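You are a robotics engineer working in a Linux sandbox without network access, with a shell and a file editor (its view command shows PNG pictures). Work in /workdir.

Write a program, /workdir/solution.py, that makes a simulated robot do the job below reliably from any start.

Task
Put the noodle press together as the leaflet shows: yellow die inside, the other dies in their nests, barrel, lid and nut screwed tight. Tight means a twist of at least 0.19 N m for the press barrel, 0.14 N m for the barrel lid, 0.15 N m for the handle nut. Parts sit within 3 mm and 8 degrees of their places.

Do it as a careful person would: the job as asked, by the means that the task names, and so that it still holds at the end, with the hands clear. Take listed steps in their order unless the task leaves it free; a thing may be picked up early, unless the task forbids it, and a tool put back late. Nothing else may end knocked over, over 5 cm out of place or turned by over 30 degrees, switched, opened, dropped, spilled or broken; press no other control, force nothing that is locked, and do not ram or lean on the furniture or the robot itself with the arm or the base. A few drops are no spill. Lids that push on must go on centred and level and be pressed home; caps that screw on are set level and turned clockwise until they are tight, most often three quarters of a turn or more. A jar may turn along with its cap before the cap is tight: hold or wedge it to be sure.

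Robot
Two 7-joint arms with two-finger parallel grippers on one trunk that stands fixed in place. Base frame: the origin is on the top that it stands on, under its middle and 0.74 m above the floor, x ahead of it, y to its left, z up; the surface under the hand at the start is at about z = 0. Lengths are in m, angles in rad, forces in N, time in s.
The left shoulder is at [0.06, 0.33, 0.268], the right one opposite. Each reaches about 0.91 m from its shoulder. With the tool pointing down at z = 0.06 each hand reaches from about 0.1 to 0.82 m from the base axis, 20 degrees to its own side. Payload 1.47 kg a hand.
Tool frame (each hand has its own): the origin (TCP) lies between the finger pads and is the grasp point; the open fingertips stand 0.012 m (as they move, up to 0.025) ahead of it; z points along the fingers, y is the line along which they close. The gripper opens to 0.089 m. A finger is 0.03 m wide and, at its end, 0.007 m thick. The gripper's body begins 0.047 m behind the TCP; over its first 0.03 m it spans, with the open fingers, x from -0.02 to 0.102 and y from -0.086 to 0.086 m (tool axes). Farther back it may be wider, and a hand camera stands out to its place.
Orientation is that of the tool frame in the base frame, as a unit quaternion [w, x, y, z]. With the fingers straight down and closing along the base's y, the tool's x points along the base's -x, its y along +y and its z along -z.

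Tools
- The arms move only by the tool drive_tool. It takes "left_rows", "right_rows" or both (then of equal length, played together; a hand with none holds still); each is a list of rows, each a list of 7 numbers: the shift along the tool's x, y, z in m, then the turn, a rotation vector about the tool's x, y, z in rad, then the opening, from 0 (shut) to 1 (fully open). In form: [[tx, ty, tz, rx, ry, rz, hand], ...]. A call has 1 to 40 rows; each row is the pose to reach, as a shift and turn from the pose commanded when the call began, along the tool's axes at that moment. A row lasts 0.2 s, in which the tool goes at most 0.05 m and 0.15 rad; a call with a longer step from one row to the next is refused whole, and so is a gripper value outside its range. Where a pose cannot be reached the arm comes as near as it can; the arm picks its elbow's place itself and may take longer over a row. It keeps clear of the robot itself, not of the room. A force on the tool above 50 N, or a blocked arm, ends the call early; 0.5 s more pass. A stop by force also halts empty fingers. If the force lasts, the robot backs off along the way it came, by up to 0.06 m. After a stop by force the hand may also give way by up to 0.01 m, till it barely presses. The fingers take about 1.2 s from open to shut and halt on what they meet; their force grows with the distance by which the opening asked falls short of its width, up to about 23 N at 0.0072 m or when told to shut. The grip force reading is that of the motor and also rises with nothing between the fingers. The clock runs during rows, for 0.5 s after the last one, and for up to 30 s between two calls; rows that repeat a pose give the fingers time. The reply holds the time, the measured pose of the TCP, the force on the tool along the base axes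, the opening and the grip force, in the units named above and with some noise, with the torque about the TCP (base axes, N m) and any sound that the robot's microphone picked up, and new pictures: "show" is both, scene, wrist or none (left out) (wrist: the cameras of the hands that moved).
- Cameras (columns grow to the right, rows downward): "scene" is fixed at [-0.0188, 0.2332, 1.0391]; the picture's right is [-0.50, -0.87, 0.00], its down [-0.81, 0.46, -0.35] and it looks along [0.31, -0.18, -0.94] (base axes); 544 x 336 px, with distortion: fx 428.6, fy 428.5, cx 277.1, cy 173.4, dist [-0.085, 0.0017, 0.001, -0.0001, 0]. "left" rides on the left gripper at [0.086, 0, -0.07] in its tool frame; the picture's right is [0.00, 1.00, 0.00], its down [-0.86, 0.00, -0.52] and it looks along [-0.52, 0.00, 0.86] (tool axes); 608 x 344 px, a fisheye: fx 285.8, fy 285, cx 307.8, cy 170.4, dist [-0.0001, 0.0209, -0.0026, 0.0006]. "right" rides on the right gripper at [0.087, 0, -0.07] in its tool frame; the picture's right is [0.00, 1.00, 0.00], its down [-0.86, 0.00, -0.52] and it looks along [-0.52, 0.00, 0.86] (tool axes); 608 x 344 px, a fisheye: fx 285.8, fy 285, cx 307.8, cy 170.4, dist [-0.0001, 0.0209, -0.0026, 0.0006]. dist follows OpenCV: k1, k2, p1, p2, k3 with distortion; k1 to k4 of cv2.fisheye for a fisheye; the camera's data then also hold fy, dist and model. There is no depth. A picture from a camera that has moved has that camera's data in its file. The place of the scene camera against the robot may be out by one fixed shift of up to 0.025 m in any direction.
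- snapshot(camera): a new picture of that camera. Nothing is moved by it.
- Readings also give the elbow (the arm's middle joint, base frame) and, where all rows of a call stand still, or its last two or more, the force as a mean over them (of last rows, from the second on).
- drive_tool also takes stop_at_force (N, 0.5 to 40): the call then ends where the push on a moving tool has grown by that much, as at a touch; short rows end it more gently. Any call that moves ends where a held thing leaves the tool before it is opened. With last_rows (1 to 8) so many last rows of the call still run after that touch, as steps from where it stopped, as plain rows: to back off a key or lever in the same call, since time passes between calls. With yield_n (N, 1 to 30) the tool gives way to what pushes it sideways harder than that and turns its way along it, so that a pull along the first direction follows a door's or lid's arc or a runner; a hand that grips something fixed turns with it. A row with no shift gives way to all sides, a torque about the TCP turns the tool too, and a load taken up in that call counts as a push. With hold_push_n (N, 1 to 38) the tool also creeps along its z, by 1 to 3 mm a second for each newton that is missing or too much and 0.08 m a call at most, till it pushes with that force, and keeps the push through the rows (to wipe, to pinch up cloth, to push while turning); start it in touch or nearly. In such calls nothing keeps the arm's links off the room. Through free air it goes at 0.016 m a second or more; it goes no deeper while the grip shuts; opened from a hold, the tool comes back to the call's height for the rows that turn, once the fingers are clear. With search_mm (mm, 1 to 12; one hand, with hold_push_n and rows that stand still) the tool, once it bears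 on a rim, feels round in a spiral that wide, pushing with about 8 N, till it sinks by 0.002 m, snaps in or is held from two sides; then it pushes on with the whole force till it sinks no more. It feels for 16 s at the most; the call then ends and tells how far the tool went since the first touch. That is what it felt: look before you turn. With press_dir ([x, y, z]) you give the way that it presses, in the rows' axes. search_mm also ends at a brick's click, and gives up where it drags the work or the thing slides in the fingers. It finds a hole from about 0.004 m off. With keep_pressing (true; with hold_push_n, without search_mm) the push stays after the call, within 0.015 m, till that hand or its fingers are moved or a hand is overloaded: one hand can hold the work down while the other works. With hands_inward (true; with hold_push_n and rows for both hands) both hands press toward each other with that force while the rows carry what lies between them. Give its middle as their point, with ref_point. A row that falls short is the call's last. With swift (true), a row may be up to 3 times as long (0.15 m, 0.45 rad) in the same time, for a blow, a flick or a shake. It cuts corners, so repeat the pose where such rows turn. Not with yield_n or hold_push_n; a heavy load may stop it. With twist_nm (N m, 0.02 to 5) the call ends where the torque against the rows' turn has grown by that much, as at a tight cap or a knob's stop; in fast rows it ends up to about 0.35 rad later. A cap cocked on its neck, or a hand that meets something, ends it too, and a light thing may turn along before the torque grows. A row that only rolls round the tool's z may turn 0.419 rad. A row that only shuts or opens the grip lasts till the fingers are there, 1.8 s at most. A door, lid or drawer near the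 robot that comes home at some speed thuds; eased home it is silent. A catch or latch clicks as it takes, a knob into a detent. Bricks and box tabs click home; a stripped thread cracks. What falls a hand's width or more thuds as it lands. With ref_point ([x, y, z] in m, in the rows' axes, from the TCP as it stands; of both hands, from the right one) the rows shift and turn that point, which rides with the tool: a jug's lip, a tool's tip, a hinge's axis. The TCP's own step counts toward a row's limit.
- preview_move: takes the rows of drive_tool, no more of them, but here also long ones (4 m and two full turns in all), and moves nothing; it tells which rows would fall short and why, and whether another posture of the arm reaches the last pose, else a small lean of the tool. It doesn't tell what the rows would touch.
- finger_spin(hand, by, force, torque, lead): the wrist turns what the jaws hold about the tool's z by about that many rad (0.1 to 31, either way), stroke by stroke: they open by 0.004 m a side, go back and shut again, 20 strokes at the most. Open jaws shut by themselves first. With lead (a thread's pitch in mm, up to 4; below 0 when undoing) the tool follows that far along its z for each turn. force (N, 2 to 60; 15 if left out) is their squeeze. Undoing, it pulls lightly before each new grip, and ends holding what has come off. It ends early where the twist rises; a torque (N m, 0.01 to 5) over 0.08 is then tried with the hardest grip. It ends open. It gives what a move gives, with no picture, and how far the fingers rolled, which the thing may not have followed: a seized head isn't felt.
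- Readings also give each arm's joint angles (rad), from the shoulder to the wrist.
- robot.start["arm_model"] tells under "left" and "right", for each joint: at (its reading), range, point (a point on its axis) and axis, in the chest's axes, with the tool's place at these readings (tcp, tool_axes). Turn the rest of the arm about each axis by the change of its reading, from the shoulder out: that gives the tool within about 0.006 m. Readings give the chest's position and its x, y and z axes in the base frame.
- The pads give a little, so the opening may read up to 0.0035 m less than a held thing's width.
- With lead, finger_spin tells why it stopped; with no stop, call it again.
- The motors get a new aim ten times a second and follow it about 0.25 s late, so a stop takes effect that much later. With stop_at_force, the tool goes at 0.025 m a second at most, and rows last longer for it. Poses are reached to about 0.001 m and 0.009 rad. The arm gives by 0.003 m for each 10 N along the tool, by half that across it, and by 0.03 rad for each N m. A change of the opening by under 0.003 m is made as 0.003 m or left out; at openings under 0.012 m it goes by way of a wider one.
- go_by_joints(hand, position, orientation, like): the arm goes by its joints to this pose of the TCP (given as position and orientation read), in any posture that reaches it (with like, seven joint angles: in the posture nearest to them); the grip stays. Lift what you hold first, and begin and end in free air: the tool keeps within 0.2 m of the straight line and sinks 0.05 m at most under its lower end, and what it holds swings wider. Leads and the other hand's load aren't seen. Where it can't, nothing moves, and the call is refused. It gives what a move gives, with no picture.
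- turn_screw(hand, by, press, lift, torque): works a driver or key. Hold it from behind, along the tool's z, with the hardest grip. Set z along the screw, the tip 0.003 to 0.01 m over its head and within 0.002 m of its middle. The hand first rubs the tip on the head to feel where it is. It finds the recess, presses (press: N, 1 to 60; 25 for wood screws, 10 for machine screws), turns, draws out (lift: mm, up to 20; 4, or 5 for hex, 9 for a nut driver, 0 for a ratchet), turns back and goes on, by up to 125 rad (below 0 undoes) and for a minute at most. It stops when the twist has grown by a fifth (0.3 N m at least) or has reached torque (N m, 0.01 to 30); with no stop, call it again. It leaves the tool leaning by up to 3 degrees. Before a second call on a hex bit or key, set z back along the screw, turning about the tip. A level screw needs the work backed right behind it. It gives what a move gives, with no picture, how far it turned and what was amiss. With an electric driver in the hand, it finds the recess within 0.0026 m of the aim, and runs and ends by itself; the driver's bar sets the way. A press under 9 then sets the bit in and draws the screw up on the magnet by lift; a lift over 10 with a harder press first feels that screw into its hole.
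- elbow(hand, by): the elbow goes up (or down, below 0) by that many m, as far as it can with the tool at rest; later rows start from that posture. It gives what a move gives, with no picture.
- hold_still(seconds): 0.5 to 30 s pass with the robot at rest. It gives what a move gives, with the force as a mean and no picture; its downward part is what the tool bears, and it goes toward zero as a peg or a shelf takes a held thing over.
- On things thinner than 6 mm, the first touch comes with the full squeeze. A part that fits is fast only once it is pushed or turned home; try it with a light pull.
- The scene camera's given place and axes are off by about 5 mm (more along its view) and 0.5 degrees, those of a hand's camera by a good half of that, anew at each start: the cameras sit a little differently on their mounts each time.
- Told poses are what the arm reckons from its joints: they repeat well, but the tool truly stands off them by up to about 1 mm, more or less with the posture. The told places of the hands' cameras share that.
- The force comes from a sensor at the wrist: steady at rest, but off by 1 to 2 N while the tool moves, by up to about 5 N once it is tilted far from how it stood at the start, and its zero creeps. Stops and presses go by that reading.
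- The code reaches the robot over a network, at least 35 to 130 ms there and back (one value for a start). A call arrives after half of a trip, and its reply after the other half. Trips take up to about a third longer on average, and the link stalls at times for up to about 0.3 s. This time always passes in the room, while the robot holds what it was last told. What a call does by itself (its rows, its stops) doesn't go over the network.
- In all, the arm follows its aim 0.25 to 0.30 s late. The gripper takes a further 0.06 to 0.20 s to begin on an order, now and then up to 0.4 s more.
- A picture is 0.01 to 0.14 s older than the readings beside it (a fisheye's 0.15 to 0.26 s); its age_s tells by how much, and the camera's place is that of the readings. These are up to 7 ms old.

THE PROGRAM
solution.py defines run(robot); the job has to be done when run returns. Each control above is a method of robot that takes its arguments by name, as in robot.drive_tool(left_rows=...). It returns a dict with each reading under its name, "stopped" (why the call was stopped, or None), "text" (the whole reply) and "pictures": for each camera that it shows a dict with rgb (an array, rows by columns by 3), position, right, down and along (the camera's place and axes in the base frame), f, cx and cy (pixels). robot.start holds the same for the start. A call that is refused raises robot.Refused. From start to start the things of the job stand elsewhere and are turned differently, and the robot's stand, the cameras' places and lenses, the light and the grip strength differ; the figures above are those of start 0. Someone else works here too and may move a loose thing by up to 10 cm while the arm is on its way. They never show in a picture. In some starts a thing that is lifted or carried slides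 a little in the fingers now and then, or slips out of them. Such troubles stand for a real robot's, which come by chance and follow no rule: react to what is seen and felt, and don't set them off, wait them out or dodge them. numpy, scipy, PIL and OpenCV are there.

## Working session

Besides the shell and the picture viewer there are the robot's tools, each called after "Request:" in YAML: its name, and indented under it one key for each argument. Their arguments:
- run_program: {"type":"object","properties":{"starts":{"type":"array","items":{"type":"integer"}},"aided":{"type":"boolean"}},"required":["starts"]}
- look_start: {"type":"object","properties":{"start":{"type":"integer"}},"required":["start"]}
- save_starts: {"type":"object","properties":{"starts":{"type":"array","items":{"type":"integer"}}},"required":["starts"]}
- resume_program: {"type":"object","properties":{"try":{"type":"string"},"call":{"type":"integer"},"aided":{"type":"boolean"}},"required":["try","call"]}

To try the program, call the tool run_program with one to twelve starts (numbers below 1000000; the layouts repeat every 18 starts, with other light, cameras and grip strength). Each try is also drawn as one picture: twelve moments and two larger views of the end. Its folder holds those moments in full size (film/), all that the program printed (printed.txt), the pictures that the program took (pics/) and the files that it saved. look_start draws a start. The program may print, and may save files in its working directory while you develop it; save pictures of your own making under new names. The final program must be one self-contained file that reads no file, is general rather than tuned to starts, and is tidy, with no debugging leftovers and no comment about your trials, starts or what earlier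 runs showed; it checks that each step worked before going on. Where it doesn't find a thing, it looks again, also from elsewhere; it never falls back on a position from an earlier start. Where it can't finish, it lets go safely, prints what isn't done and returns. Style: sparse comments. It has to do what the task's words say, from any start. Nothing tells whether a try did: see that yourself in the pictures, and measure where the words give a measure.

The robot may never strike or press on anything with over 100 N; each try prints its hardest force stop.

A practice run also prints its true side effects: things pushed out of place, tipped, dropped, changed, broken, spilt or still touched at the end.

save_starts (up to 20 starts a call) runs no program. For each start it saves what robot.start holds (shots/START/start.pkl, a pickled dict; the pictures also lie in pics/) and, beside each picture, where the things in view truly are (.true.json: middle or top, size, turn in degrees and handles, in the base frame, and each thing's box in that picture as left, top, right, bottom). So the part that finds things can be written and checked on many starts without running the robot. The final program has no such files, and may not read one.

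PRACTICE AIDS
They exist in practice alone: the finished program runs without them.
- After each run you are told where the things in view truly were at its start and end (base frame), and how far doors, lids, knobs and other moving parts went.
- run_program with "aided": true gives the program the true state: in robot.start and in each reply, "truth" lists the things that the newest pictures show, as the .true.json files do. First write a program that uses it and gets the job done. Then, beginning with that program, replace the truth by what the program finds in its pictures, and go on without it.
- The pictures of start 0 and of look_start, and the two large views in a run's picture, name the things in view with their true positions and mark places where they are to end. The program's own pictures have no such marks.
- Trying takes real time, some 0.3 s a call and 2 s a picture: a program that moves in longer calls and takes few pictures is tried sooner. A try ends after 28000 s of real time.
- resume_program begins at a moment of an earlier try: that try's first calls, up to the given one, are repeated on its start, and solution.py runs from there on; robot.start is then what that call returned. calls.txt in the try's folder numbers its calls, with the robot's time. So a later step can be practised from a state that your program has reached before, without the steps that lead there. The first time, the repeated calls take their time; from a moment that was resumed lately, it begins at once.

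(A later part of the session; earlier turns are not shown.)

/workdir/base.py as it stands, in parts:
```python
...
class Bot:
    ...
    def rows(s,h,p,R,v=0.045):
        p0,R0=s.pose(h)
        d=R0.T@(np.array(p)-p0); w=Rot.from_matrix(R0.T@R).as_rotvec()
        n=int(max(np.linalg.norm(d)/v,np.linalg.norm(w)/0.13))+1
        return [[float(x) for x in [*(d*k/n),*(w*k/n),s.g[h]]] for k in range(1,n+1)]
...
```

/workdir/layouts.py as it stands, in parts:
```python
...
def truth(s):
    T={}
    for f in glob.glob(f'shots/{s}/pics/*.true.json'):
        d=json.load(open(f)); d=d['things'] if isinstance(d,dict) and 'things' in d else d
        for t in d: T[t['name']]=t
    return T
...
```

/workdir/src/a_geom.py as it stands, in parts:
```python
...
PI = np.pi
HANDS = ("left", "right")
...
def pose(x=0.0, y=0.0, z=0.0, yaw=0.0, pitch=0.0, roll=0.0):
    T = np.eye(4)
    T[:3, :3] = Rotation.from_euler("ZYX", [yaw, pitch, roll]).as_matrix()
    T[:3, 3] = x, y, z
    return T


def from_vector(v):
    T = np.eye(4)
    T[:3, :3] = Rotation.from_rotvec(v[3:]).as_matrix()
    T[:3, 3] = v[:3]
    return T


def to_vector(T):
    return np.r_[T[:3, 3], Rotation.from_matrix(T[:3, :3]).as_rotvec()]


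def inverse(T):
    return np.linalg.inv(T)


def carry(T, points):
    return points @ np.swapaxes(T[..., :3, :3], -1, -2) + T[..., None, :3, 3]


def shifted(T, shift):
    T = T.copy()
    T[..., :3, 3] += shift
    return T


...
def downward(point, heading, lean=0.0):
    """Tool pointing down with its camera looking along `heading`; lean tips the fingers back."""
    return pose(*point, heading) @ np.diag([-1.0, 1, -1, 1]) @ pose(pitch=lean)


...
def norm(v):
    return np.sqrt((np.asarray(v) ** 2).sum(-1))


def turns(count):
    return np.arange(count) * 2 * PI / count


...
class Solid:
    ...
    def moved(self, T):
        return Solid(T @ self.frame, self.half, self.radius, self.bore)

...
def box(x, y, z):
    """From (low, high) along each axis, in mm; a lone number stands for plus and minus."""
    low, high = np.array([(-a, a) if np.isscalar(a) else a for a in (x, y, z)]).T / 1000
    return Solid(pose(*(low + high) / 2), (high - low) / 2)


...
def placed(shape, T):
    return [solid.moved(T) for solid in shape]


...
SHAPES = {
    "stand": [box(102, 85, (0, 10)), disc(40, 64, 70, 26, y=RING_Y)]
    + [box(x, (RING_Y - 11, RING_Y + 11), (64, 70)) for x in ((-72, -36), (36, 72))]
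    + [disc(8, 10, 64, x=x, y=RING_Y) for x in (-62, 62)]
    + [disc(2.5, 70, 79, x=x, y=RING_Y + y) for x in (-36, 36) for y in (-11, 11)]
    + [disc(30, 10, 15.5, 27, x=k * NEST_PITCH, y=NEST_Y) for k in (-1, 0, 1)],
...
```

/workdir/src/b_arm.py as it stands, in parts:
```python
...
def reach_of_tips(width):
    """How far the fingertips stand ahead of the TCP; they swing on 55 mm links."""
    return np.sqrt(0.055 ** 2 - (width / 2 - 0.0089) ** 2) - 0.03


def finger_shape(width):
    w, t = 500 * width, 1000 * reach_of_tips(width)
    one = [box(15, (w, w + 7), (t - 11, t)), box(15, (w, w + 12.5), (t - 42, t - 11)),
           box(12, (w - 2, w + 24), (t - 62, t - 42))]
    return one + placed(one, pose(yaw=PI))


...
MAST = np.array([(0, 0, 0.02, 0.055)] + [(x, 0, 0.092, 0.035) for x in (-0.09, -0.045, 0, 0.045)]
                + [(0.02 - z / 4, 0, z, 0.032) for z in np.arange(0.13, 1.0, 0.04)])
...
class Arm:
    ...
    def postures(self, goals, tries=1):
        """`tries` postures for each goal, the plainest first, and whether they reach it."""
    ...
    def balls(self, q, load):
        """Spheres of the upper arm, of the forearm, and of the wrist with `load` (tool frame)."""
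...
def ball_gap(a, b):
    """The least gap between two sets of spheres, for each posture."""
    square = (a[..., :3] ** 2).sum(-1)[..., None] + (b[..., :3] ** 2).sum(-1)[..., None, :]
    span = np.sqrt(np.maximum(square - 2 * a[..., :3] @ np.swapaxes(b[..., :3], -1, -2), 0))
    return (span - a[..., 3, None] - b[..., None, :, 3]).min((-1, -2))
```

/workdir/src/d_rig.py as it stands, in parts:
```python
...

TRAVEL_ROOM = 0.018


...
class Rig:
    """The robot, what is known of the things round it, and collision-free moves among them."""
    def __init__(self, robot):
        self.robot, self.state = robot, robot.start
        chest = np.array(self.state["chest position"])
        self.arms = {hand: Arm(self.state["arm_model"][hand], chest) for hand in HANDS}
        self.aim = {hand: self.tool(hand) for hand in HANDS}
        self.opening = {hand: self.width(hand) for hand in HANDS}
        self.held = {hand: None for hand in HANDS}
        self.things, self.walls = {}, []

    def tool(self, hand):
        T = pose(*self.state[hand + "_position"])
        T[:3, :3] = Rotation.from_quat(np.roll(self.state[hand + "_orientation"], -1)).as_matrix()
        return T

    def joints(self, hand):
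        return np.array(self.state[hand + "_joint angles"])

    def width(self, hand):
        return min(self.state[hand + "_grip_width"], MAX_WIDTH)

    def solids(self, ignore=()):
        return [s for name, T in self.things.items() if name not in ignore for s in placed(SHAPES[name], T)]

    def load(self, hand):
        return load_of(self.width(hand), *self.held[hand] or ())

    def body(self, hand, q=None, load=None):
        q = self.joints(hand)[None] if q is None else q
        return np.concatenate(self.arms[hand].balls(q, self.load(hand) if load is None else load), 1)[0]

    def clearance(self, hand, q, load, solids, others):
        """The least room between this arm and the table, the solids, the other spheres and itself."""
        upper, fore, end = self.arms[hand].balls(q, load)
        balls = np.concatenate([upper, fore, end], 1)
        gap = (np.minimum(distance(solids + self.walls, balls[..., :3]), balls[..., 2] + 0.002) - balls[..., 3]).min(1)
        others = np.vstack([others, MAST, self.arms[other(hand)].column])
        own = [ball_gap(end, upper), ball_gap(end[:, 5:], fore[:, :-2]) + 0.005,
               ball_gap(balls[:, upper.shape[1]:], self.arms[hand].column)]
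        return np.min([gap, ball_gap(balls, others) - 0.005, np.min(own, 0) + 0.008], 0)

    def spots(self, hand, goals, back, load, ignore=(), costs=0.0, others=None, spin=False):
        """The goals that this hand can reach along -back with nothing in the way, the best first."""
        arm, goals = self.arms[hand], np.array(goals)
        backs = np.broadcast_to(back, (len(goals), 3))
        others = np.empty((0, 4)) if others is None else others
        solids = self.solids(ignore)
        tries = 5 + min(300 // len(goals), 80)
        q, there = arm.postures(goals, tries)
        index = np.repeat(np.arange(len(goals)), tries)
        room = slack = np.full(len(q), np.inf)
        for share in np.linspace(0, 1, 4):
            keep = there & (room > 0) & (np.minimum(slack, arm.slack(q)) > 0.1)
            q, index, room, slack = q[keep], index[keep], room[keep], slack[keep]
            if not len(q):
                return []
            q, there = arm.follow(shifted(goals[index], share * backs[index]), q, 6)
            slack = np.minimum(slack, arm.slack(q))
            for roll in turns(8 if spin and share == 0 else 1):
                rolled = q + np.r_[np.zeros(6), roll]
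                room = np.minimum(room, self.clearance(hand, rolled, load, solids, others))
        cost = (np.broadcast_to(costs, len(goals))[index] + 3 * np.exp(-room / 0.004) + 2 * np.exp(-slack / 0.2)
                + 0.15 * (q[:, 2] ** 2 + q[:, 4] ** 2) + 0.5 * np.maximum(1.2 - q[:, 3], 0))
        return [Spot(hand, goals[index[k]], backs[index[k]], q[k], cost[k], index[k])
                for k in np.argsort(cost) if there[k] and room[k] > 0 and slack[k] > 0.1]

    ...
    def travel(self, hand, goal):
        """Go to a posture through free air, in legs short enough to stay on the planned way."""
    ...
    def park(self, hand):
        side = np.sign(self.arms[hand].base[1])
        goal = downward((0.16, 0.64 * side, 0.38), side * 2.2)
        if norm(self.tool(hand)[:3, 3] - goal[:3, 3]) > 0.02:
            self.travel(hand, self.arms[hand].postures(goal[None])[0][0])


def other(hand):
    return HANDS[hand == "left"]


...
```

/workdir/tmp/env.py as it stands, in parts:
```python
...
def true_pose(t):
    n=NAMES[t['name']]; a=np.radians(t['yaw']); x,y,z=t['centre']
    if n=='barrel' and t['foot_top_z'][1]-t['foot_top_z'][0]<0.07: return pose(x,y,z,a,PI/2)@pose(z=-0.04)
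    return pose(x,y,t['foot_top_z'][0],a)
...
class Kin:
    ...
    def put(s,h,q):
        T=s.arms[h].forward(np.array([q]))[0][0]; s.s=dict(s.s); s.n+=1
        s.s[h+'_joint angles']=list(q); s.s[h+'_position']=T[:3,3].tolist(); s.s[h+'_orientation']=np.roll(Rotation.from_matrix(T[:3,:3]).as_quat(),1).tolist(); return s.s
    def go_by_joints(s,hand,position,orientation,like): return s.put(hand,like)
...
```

```bash
cd /workdir && R=$(ls -d runs/* | tail -1); grep -v '^#' $R/log.txt | cut -c1-330; grep REFUSED $R/log.txt
```

```text
PV left hand would fall short: row 6, 7, 8, 9, 10 (row 6: the arm would meet the other arm; short by 0.013 m and 0.0 rad; no clear posture reaches the last pose from here)
AT -2 0 [ 0.1748 -0.1863  0.0899] [ 1.384  0.37  -0.033  1.977  0.017  0.794  2.48 ] 0 {'fore-oup': 0.05, 'wrist-oup': 0.006, 'body-oup': 0.027, 'back-ocol': 0.062, 'back-oup': 0.033}
PV left hand would fall short: row 6, 7, 8, 9, 10 (row 6: the arm would meet the other arm; short by 0.013 m and 0.0 rad; no clear posture reaches the last pose from here)
AT -0.5 0 [ 0.1749 -0.1864  0.09  ] [ 0.82   0.435  0.576  1.97  -0.319  0.826 -2.068] 0 {'fore-oup': 0.059, 'wrist-oup': 0.006, 'body-ocol': 0.064, 'body-oup': 0.018, 'back-oup': 0.07, 'fing-ocol': 0.051, 'fing-oup': 0.065}
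PV left hand would fall short: row 6, 7, 8, 9, 10 (row 6: the arm would meet the other arm; short by 0.013 m and 0.0 rad; no clear posture reaches the last pose from here)
AT 1 0 [ 0.1749 -0.1868  0.0896] [ 1.271  0.37   0.087  1.983 -0.045  0.789 -0.759] 0 {'fore-oup': 0.053, 'wrist-oup': 0.007, 'body-oup': 0.028, 'cam-ocol': 0.016, 'cam-oup': 0.025}
PV left hand would fall short: row 10 (row 10: the arm would meet the robot's body; short by 0.004 m and 0.0 rad; no clear posture reaches the last pose from here)
AT -2.2 -0.5 [ 0.1222 -0.2584  0.0901] [1.187 0.431 0.237 2.026 0.667 0.426 1.747] 29 {'fore-oup': 0.059, 'wrist-oup': 0.033, 'body-ocol': 0.047, 'body-oup': 0.027, 'back-ocol': 0.026, 'back-oup': 0.006, 'fing-ocol': 0.028}
PV left hand would fall short: row 4, 5, 6, 7, 8, 9, 10 (row 4: the arm would meet the other arm; short by 0.01 m and 0.0 rad; no clear posture reaches the last pose from here)
AT -1.3 0 [ 0.2336 -0.2376  0.0895] [ 1.848  0.696 -0.717  1.655  0.525  0.991  2.794] 0 {'fore-oup': 0.019, 'fore-mast': 0.02, 'wrist-oup': -0.01, 'body-oup': 0.021, 'back-oup': 0.065, 'fing-ocol': 0.066, 'fing-oup': 0.068}
PV left hand would fall short: row 3, 4, 5, 6, 7, 8, 9, 10 (row 3: the arm would meet the other arm; short by 0.017 m and 0.0 rad; no clear posture reaches the last pose from here)
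AT 1 0 [ 0.2146 -0.1344  0.2198] [ 1.346  0.073 -0.099  1.979  0.01   1.089 -0.901] 0 {'body-oup': 0.07, 'cam-oup': 0.009}
PV left hand would fall short: row 10 (row 10: the arm would meet the robot's body; short by 0.02 m and 0.0 rad; no clear posture reaches the last pose from here)
AT 3.141592653589793 0 [0.0498 0.0323 0.0798] [ 1.285 -0.316  0.354  2.829  0.185  0.623  1.468] 0 {'fore-mast': 0.061, 'wrist-mast': 0.027, 'body-mast': -0.009, 'back-mast': -0.017, 'cam-mast': 0.063, 'fing-mast': -0.032}
PV left hand would fall short: row 9, 10 (row 9: the arm would meet the robot's body; short by 0.021 m and 0.0 rad; no clear posture reaches the last pose from here)
AT 1.5707963267948966 0 [0.0698 0.0346 0.0797] [ 1.292 -0.323  0.274  2.843  0.15   0.614 -0.143] 0 {'wrist-mast': 0.046, 'body-mast': 0.001, 'back-mast': 0.052, 'cam-mast': 0.033, 'fing-mast': -0.012}
PV left hand would fall short: row 9, 10 (row 9: the arm would meet the robot's body; short by 0.008 m and 0.0 rad; no clear posture reaches the last pose from here)
AT 3.141592653589793 -0.5 [0.0559 0.0328 0.0801] [ 1.072 -0.18   0.232  2.731  0.709  0.874  0.752] 29 {'body-mast': -0.001, 'back-mast': 0.035, 'fing-mast': -0.032}
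PV left hand would fall short: row 8, 9, 10 (row 8: the arm would meet the robot's body; short by 0.004 m and 0.0 rad; no clear posture reaches the last pose from here; it does with the tool turned by [-0.506, 0.14, 0.0] rad about the base axes)
AT 0.5 0 [0.0709 0.0346 0.1998] [ 1.229 -0.611  0.278  2.651  0.182  1.089 -1.271] 0 {'wrist-mast': 0.069, 'body-mast': 0.055, 'cam-mast': -0.016, 'fing-mast': 0.054}
PV left hand would fall short: row 6, 7, 8, 9, 10 (row 6: joint 2, 4 at its end (1 is at the shoulder); short by 0.012 m and 0.0 rad; no clear posture reaches the last pose from here)
AT 3.141592653589793 0 [0.2077 0.3293 0.0911] [ 0.831 -2.025 -1.127  3.166 -1.117  2.011  0.853] 0 {'fore-col': 0.044, 'wrist-col': 0.041, 'wrist-up': -0.029, 'body-col': 0.057, 'body-up': 0.01, 'back-col': 0.025, 'back-up': 0.022}
PV left hand would fall short: row 6, 7, 8, 9, 10 (row 6: the arm would meet the robot's body; short by 0.02 m and 0.0 rad; no clear posture reaches the last pose from here)
AT 1.5707963267948966 0 [0.2132 0.33   0.0903] [ 0.789 -1.874 -1.098  3.161 -1.093  1.864 -0.763] 0 {'fore-col': 0.048, 'wrist-col': 0.042, 'wrist-up': -0.026, 'body-col': 0.033, 'body-up': 0.007, 'back-up': 0.047, 'fing-col': 0.019, 'fing-up': 0.064}
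PV left hand would fall short: row 8, 9, 10 (row 8: the arm would meet the robot's body; short by 0.007 m and 0.0 rad; no clear posture reaches the last pose from here)
AT 3.141592653589793 -0.5 [0.1579 0.3304 0.0898] [ 0.    -0.707  0.     3.046 -0.002  1.304  0.002] 29 {'wrist-up': 0.065, 'body-col': 0.051, 'back-col': 0.03, 'back-up': 0.048, 'fing-col': 0.034}
PV left hand would fall short: row 7, 8, 9, 10 (row 7: the arm would meet the robot's body; short by 0.009 m and 0.0 rad; no clear posture reaches the last pose from here)
AT 0.3 0.5 [0.1825 0.3294 0.09  ] [ 0.857 -1.112 -1.157  2.925 -0.67   1.524 -2.281] 29 {'wrist-up': 0.034, 'body-up': 0.048, 'cam-col': 0.008, 'cam-up': 0.01, 'fing-col': 0.045}
```

```bash
cd /workdir
python - <<'E'
s=open('src/d_rig.py').read()
a=s.index('        others = np.vstack([others, MAST'); b=s.index('    def spots(')
s=s[:a]+'''        moving = balls[:, upper.shape[1]:]
        own = np.min([ball_gap(end, upper), ball_gap(end[:, 5:], fore[:, :-2]), ball_gap(moving, self.arms[hand].column),
                      ball_gap(moving, self.arms[other(hand)].column), ball_gap(balls, others), ball_gap(balls, MAST) + 0.02], 0)
        return np.minimum(gap, 2 * (own - self.wariness))

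'''+s[b:]
s=s.replace("        self.things, self.walls = {}, []\n","        self.things, self.walls = {}, []\n        self.wariness = SELF_ROOM\n")
s=s.replace("TRAVEL_ROOM = 0.018\n","TRAVEL_ROOM, SELF_ROOM = 0.018, 0.028\n")
s=s.replace("        others = np.empty((0, 4)) if others is None else others\n","        others = self.body(other(hand), self.parked[other(hand)]) if others is None else others\n")
s=s.replace('''        side = np.sign(self.arms[hand].base[1])
        goal = downward((0.16, 0.64 * side, 0.38), side * 2.2)
        if norm(self.tool(hand)[:3, 3] - goal[:3, 3]) > 0.02:
            self.travel(hand, self.arms[hand].postures(goal[None])[0][0])
''','''        if np.abs(self.joints(hand) - self.parked[hand])[:6].max() > 0.4:
            self.travel(hand, self.parked[hand])
''')
s=s.replace("        self.aim = {hand:","""        self.parked = {hand: arm.postures(downward((0.13, 1.95 * arm.base[1], 0.38), 7 * arm.base[1])[None])[0][0]
                       for hand, arm in self.arms.items()}
        self.aim = {hand:""")
s=s.replace("        q = self.joints(hand)[None] if q is None else q\n        return np.concatenate(self.arms[hand].balls(q,","        q = self.joints(hand) if q is None else q\n        return np.concatenate(self.arms[hand].balls(q[None],")
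open('src/d_rig.py','w').write(s)
E
cat >> tmp/env.py <<'E'
def records(run):
    f=open(glob.glob(f'/workdir/runs/{run}*/views.pkl')[0],'rb'); start=pickle.load(f); out=[]
    try:
        while 1: out.append(pickle.load(f))
    except EOFError: pass
    return start,out
def sheet(ims,cols,out='/workdir/tmp/a.png'):
    H=max(i.shape[0] for i in ims);W=max(i.shape[1] for i in ims)
    ims=[cv2.copyMakeBorder(np.ascontiguousarray(i),0,H-i.shape[0],0,W-i.shape[1],0) for i in ims]
    while len(ims)%cols: ims.append(np.zeros_like(ims[0]))
    cv2.imwrite(out,np.vstack([np.hstack(ims[j:j+cols]) for j in range(0,len(ims),cols)])[...,::-1])
E
cat > tmp/t3.py <<'E'
exec(open('tmp/env.py').read())
st,R=records('020_start21')
print([r['tag'] for r in R])
sheet([cv2.resize(list(r['state']['pictures'].values())[0]['rgb'][::-1,::-1],None,fx=0.7,fy=0.7,interpolation=cv2.INTER_AREA) for r in R[:20]],4)
E
python tmp/t3.py
```

```text
['survey', 'survey', 'survey', 'survey', 'survey', 'survey', 'survey', 'survey', 'survey', 'survey', 'survey', 'survey', 'survey', 'survey', 'calib', 'calib', 'calib', 'calib', 'calib', 'calib', 'calib', 'calib', 'blue die', 'holder', 'gasket', 'barrel', 'nut', 'yellow die', 'green die', 'buffer ring', 'handle']
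```

View /workdir/tmp/a.png

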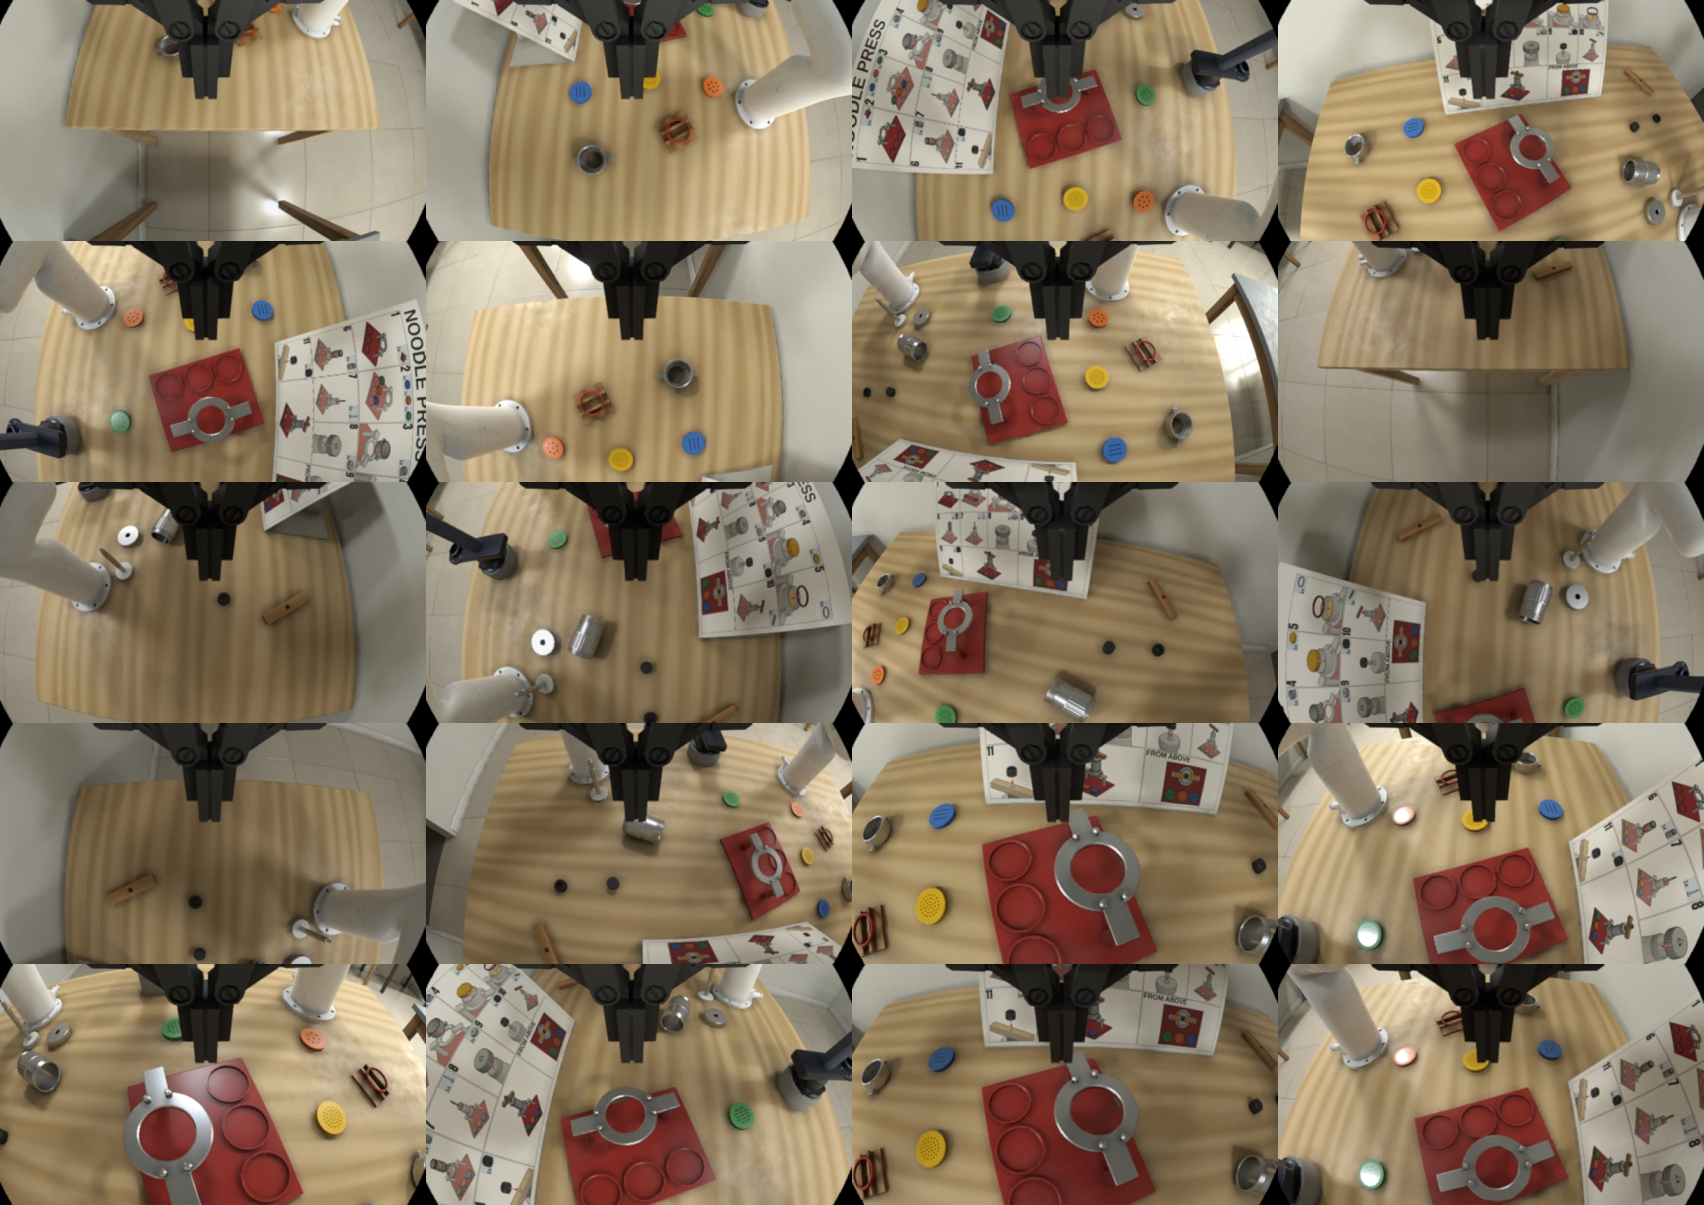

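```bash
cd /workdir && cat > src/c_vision.py <<'E'


# ---------------------------------------------------------------- seeing

def sample(image, uv):
    flat = np.asarray(uv, np.float32).reshape(-1, 2)
    grid = np.resize(flat, (len(flat) // 1024 + 1, 1024, 2))
    values = cv2.remap(image, grid, None, cv2.INTER_LINEAR, borderMode=cv2.BORDER_CONSTANT)
    return values.reshape(grid.size // 2, -1)[:len(flat)].reshape(uv.shape[:-1] + image.shape[2:])


def edge_field(image, floor):
    """Direction of the colour edges as a doubled angle, of length near 1 where they stand above `floor`."""
    gx, gy = (cv2.Sobel(image, cv2.CV_32F, k, 1 - k, scale=1 / 8) for k in (1, 0))
    xx, yy, xy = (cv2.GaussianBlur((a * b).sum(2), (0, 0), 0.8) for a, b in ((gx, gx), (gy, gy), (gx, gy)))
    return np.dstack([xx - yy, 2 * xy]) / (xx + yy + np.float32(floor) ** 2)[..., None]


def doubled(normals):
    return np.stack([normals[..., 0] ** 2 - normals[..., 1] ** 2, 2 * normals[..., 0] * normals[..., 1]], -1)


class View:
    """A picture of a hand's fisheye camera. `mount` corrects the camera's told pose."""

    def __init__(self, picture, tool, width, robot_balls, mount):
        self.told = pose(*picture["position"])
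        self.told[:3, :3] = np.array([picture["right"], picture["down"], picture["along"]]).T
        self.focal, self.centre = np.array([picture["f"], picture["fy"]]), np.array([picture["cx"], picture["cy"]])
        self.bend = np.r_[picture["dist"][::-1], 1]
        self.set_mount(mount)
        image = cv2.GaussianBlur(np.asarray(picture["rgb"], np.float32), (0, 0), 0.6)
        self.open = self.unhidden(image.shape[:2], tool, width, robot_balls)
        self.image = image / np.median(image[self.open > 0].mean(1))
        grain = norm(np.diff(self.image, axis=0))[self.open[1:] > 0]
        self.floor = max(2.2 * np.median(grain), 0.02)
        self.field = edge_field(self.image, self.floor)

    def set_mount(self, mount):
        self.camera = self.told @ mount
        self.eye = self.camera[:3, 3]

    def project(self, points):
        local = (points - self.eye) @ self.camera[:3, :3]
        side = np.hypot(local[..., 0], local[..., 1]) + 1e-12
        angle = np.minimum(np.arctan2(side, local[..., 2]), 1.7)
        return local[..., :2] * (angle * np.polyval(self.bend, angle ** 2) / side)[..., None] * self.focal + self.centre

    def unhidden(self, size, tool, width, robot_balls):
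        """1 where neither the lens's rim nor the robot is in the way."""
        mask = np.zeros(size, np.uint8)
        cv2.circle(mask, self.centre.astype(int), int(1.06 * self.focal[0]), 1, -1)
        mask[:3] = mask[-3:] = mask[:, :3] = mask[:, -3:] = 0
        link = box(12, (500 * width - 4, 500 * width + 55), (-62, 1000 * reach_of_tips(width) - 55))
        for solid in placed(finger_shape(width) + [link, link.moved(pose(yaw=PI))], tool):
            corners = np.array(list(itertools.product((-1, 0, 1), repeat=3))) * (solid.half + 0.001)
            cv2.fillConvexPoly(mask, cv2.convexHull(self.project(carry(solid.frame, corners)).astype(np.int32)), 0)
        for ball in robot_balls:
            ray = ball[:3] - self.eye
            if ray @ self.camera[:3, 2] > 0.3 * norm(ray) > 0.4 * ball[3]:
                a = np.cross(ray, (0.01, 0.02, 1))
                a, b = a / norm(a), np.cross(ray, a) / norm(ray) / norm(a)
                rim = ball[:3] + ball[3] * (np.outer(np.cos(turns(16)), a) + np.outer(np.sin(turns(16)), b))
                cv2.fillPoly(mask, [self.project(rim).astype(np.int32)], 0)
        return mask.astype(np.float32)

    def sees(self, points):
        return sample(self.open, self.project(points)) > 0.9


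def hidden(solids, points, eye, skin=3e-4):
    """Whether a solid lies between each point and the eye."""
    covered = np.zeros(len(points), bool)
    for solid in solids:
        start = (points - solid.frame[:3, 3]) @ solid.frame[:3, :3]
        ray = (eye - points) @ solid.frame[:3, :3] + 1e-12

        def circle(radius):
            square = (ray[:, :2] ** 2).sum(1)
            middle = -(start[:, :2] * ray[:, :2]).sum(1) / square
            half = np.sqrt(np.maximum(middle ** 2 - ((start[:, :2] ** 2).sum(1) - radius ** 2) / square, 0))
            return middle - half, middle + half

        bounds = np.sort([(sign * (solid.half - skin) - start) / ray for sign in (-1, 1)], 0)
        if solid.radius:
            bounds[:, :, 0] = bounds[:, :, 1] = circle(solid.radius - skin)
        enter, leave = np.maximum(bounds[0].max(1), 0), np.minimum(bounds[1].min(1), 1)
        if solid.bore:
            inner = circle(solid.bore + skin)
            leave = np.where((inner[0] <= enter) & (leave <= inner[1]), -1, leave)
        covered |= enter < leave
    return covered


def outline(solids, eye, spacing):
    """Points and directions along the edges and silhouettes of the solids that the eye can see."""
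    points, directions = [], []
    for solid in solids:
        half, lines, arcs = solid.half, [], []
        if solid.radius:
            local = carry(inverse(solid.frame), eye[None])[0]
            graze = np.arccos(min(solid.radius / (norm(local[:2]) + 1e-9), 1))
            for angle in np.arctan2(local[1], local[0]) + np.array([-graze, graze] if graze else []):
                lines.append((solid.radius * np.array([np.cos(angle), np.sin(angle), 0]), 2))
            for radius, z in itertools.product({solid.radius, solid.bore} - {0}, (-half[2], half[2])):
                angle = turns(int(2 * PI * radius / spacing) + 4)
                arcs.append((np.c_[radius * np.cos(angle), radius * np.sin(angle), z + 0 * angle],
                             np.c_[-np.sin(angle), np.cos(angle), 0 * angle]))
        else:
            lines = [(np.roll((0, a, b), k) * half, k) for k in range(3) for a in (-1, 1) for b in (-1, 1)]
        for middle, k in lines:
            count = round(2 * half[k] / spacing)
            along = ((np.arange(count) + 0.5) / max(count, 1) * 2 - 1) * half[k]
            arcs.append((middle + np.outer(along, np.eye(3)[k]), np.tile(np.eye(3)[k], (count, 1))))
        points += [carry(solid.frame, p) for p, _ in arcs]
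        directions += [d @ solid.frame[:3, :3].T for _, d in arcs]
    points, directions = np.vstack(points), np.vstack(directions)
    seen = ~hidden(solids, points, eye)
    return points[seen], directions[seen]


def trace(view, solids, blockers, pixels=3.0):
    """The visible outline: its points, and their places and normals in the picture."""
    spacing = pixels * norm(solids[0].frame[:3, 3] - view.eye) / view.focal[0]
    points, directions = outline(solids, view.eye, spacing)
    seen = view.sees(points) & ~hidden(blockers, points, view.eye)
    points, directions = points[seen], directions[seen]
    uv = view.project(points)
    tangent = view.project(points + 1e-4 * directions) - uv
    return points, uv, tangent[:, ::-1] * (1, -1) / (norm(tangent)[:, None] + 1e-12), seen.mean()


def nearest_edges(view, uv, normals, reach):
    """Along each normal, the offset in pixels of the most telling colour edge, and its weight."""
    offsets = np.arange(-2 * reach - 3, 2 * reach + 4) / 2
    along = normals[:, ::-1] * (1, -1)
    profile = sum(sample(view.image, (uv + k * along)[:, None] + offsets[:, None] * normals[:, None]) for k in (-1, 0, 1)) / 3
    slope, offsets = norm(profile[:, 2:] - profile[:, :-2]), offsets[2:-2]
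    before, here, after = slope[:, :-2], slope[:, 1:-1], slope[:, 2:]
    strength = here ** 2 / (here ** 2 + (2 * view.floor) ** 2) * ((here >= before) & (here > after))
    merit = strength * here ** 0.25 * np.exp(-0.5 * (offsets / reach) ** 2 * 2)
    best = np.arange(len(uv)), merit.argmax(1)
    fine = 0.25 * (after - before)[best] / np.maximum((2 * here - before - after)[best], 1e-9)
    return offsets[best[1]] + np.clip(fine, -0.25, 0.25), strength[best]


def fit(shape, T, views, leeway, blockers=(), reaches=(5, 3, 2, 1.5), mount=None):
    """Move a shape onto the edges in the views. `leeway` is the prior spread of its shift and turn in base axes.
    With `mount`, the correction of the views' camera is fitted too. Gives the pose, its support and the mount."""
    spread = np.r_[leeway, (0.003,) * 3 + (0.006,) * 3 if mount is not None else (1e-9,) * 6] + 1e-9
    total, support = np.zeros(12), 0.0
    for reach in reaches:
        rows, offsets, weights = [], [], []
        for view in views:
            points, uv, normals, _ = trace(view, placed(shape, T), blockers)
            pull = np.stack([((view.project(points + 1e-5 * axis) - uv) * normals).sum(1) for axis in np.eye(3)], 1) / 1e-5
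            R = view.camera[:3, :3]
            rows.append(np.c_[pull, np.cross(points - T[:3, 3], pull), -pull @ R, -np.cross(points - view.eye, pull) @ R])
            offset, weight = nearest_edges(view, uv, normals, reach)
            offsets.append(offset)
            weights.append(weight)
        J, offset, weight = np.vstack(rows), np.concatenate(offsets), np.concatenate(weights)
        if len(J) < 10:
            return T, 0.0, mount
        step = np.zeros(12)
        for scale in np.linspace(0.7, 0.3, 5) * reach:
            trust = weight / (1 + ((offset - J @ step) / scale) ** 2) ** 2 / 4
            step = np.linalg.solve((J.T * trust) @ J + np.diag(spread ** -2.0), J.T @ (trust * offset) - total / spread ** 2)
        support = np.mean(weight * np.exp(-0.5 * (offset - J @ step) ** 2 / 0.8 ** 2))
        total += step
        T = shifted(from_vector(np.r_[0, 0, 0, step[3:6]]) @ shifted(T, -T[:3, 3]), T[:3, 3] + step[:3])
        if mount is not None:
            mount = mount @ from_vector(step[6:])
            for view in views:
                view.set_mount(mount)
    return T, support, mount
E
cat >> tmp/env.py <<'E'
class Rec:
    def __init__(s,st): s.start=st
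def load(run):
    st,R=records(run); r=Rig(Rec(st)); V=[]
    for x in R:
        r.state=x['state']; h,p=list(x['state']['pictures'].items())[0]
        own=np.concatenate(r.arms[h].balls(r.joints(h)[None],r.load(h))[:2],1)[0]
        v=View(p,r.tool(h),r.width(h),np.vstack([own,r.body(other(h)),MAST,*(a.column for a in r.arms.values())]),np.eye(4))
        v.hand,v.tag,v.rgb,v.tool,v.truth,v.n=h,x['tag'],p['rgb'],r.tool(h),{n:true_pose(t) for n,t in x['truth'].items()},x['n']; V.append(v)
    return V
def draw(v,solids,k=2,crop=True,blockers=(),gamma=0.8,pad=25,mask=False):
    im=(255*np.clip(v.rgb/np.percentile(v.rgb,99),0,1)**gamma).astype(np.uint8)
    if mask: im[v.open==0]//=2; im[v.open==0,2]+=100
    im=cv2.resize(im,None,fx=k,fy=k,interpolation=cv2.INTER_CUBIC if k>1 else cv2.INTER_AREA); U=[]
    for s in solids:
        P,uv,n,_=trace(v,s,blockers); U.append(uv)
        for p in (uv+0.5)*k-0.5: cv2.circle(im,tuple(np.round(p*16).astype(int).tolist()),8 if k<3 else 14,(0,255,0),-1,cv2.LINE_AA,4)
    U=np.vstack(U) if U else []
    if crop and len(U):
        a=np.maximum((U.min(0)-pad)*k,0).astype(int); b=((U.max(0)+pad)*k).astype(int); im=im[a[1]:b[1],a[0]:b[0]]
    return im[::-1,::-1]
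E
cat > tmp/t3.py <<'E'
exec(open('tmp/env.py').read())
V=load('020_start21'); ims=[]
for h in HANDS:
    vs=[v for v in V if v.hand==h and v.tag=='calib']; T=V[13].truth['stand']; t=time.time()
    T2,s,m=fit(SHAPES['stand'],T,vs,(0.01,0.01,0.0005,0.002,0.002,0.05),reaches=(8,5,3,2,1.5),mount=np.eye(4))
    print(to_vector(T2@inverse(T))*1000,(T2-T)[:3,3]*1000,s,to_vector(m)*1000,time.time()-t,[round(v.floor,3) for v in vs])
    ims+=[draw(v,[placed(SHAPES['stand'],T2)],3,pad=8) for v in vs[:3:2]]
sheet(ims,2)
sheet([draw(V[k],[placed(SHAPES[n],T) for n,T in V[k].truth.items()],1.3,False,mask=True) for k in (4,9,23,26)],2,'tmp/b.png')
E
python tmp/t3.py
```

```text
[ -1.141   3.398   0.197  -1.674  -0.039 -13.959] [ 0.291 -1.526  0.039] 0.5052663185105062 [-1.636  0.256  1.784 -1.799 -1.171 -0.427] 0.3275601863861084 [np.float32(0.032), 0.02, np.float32(0.034), np.float32(0.022)]
[ -0.851   4.363   0.092  -1.424  -0.063 -10.107] [ 0.193  0.8   -0.033] 0.49985114807819014 [ 0.593 -0.331 -1.572 -6.552 -0.902 -0.956] 0.31708550453186035 [np.float32(0.035), np.float32(0.022), np.float32(0.035), np.float32(0.023)]
```

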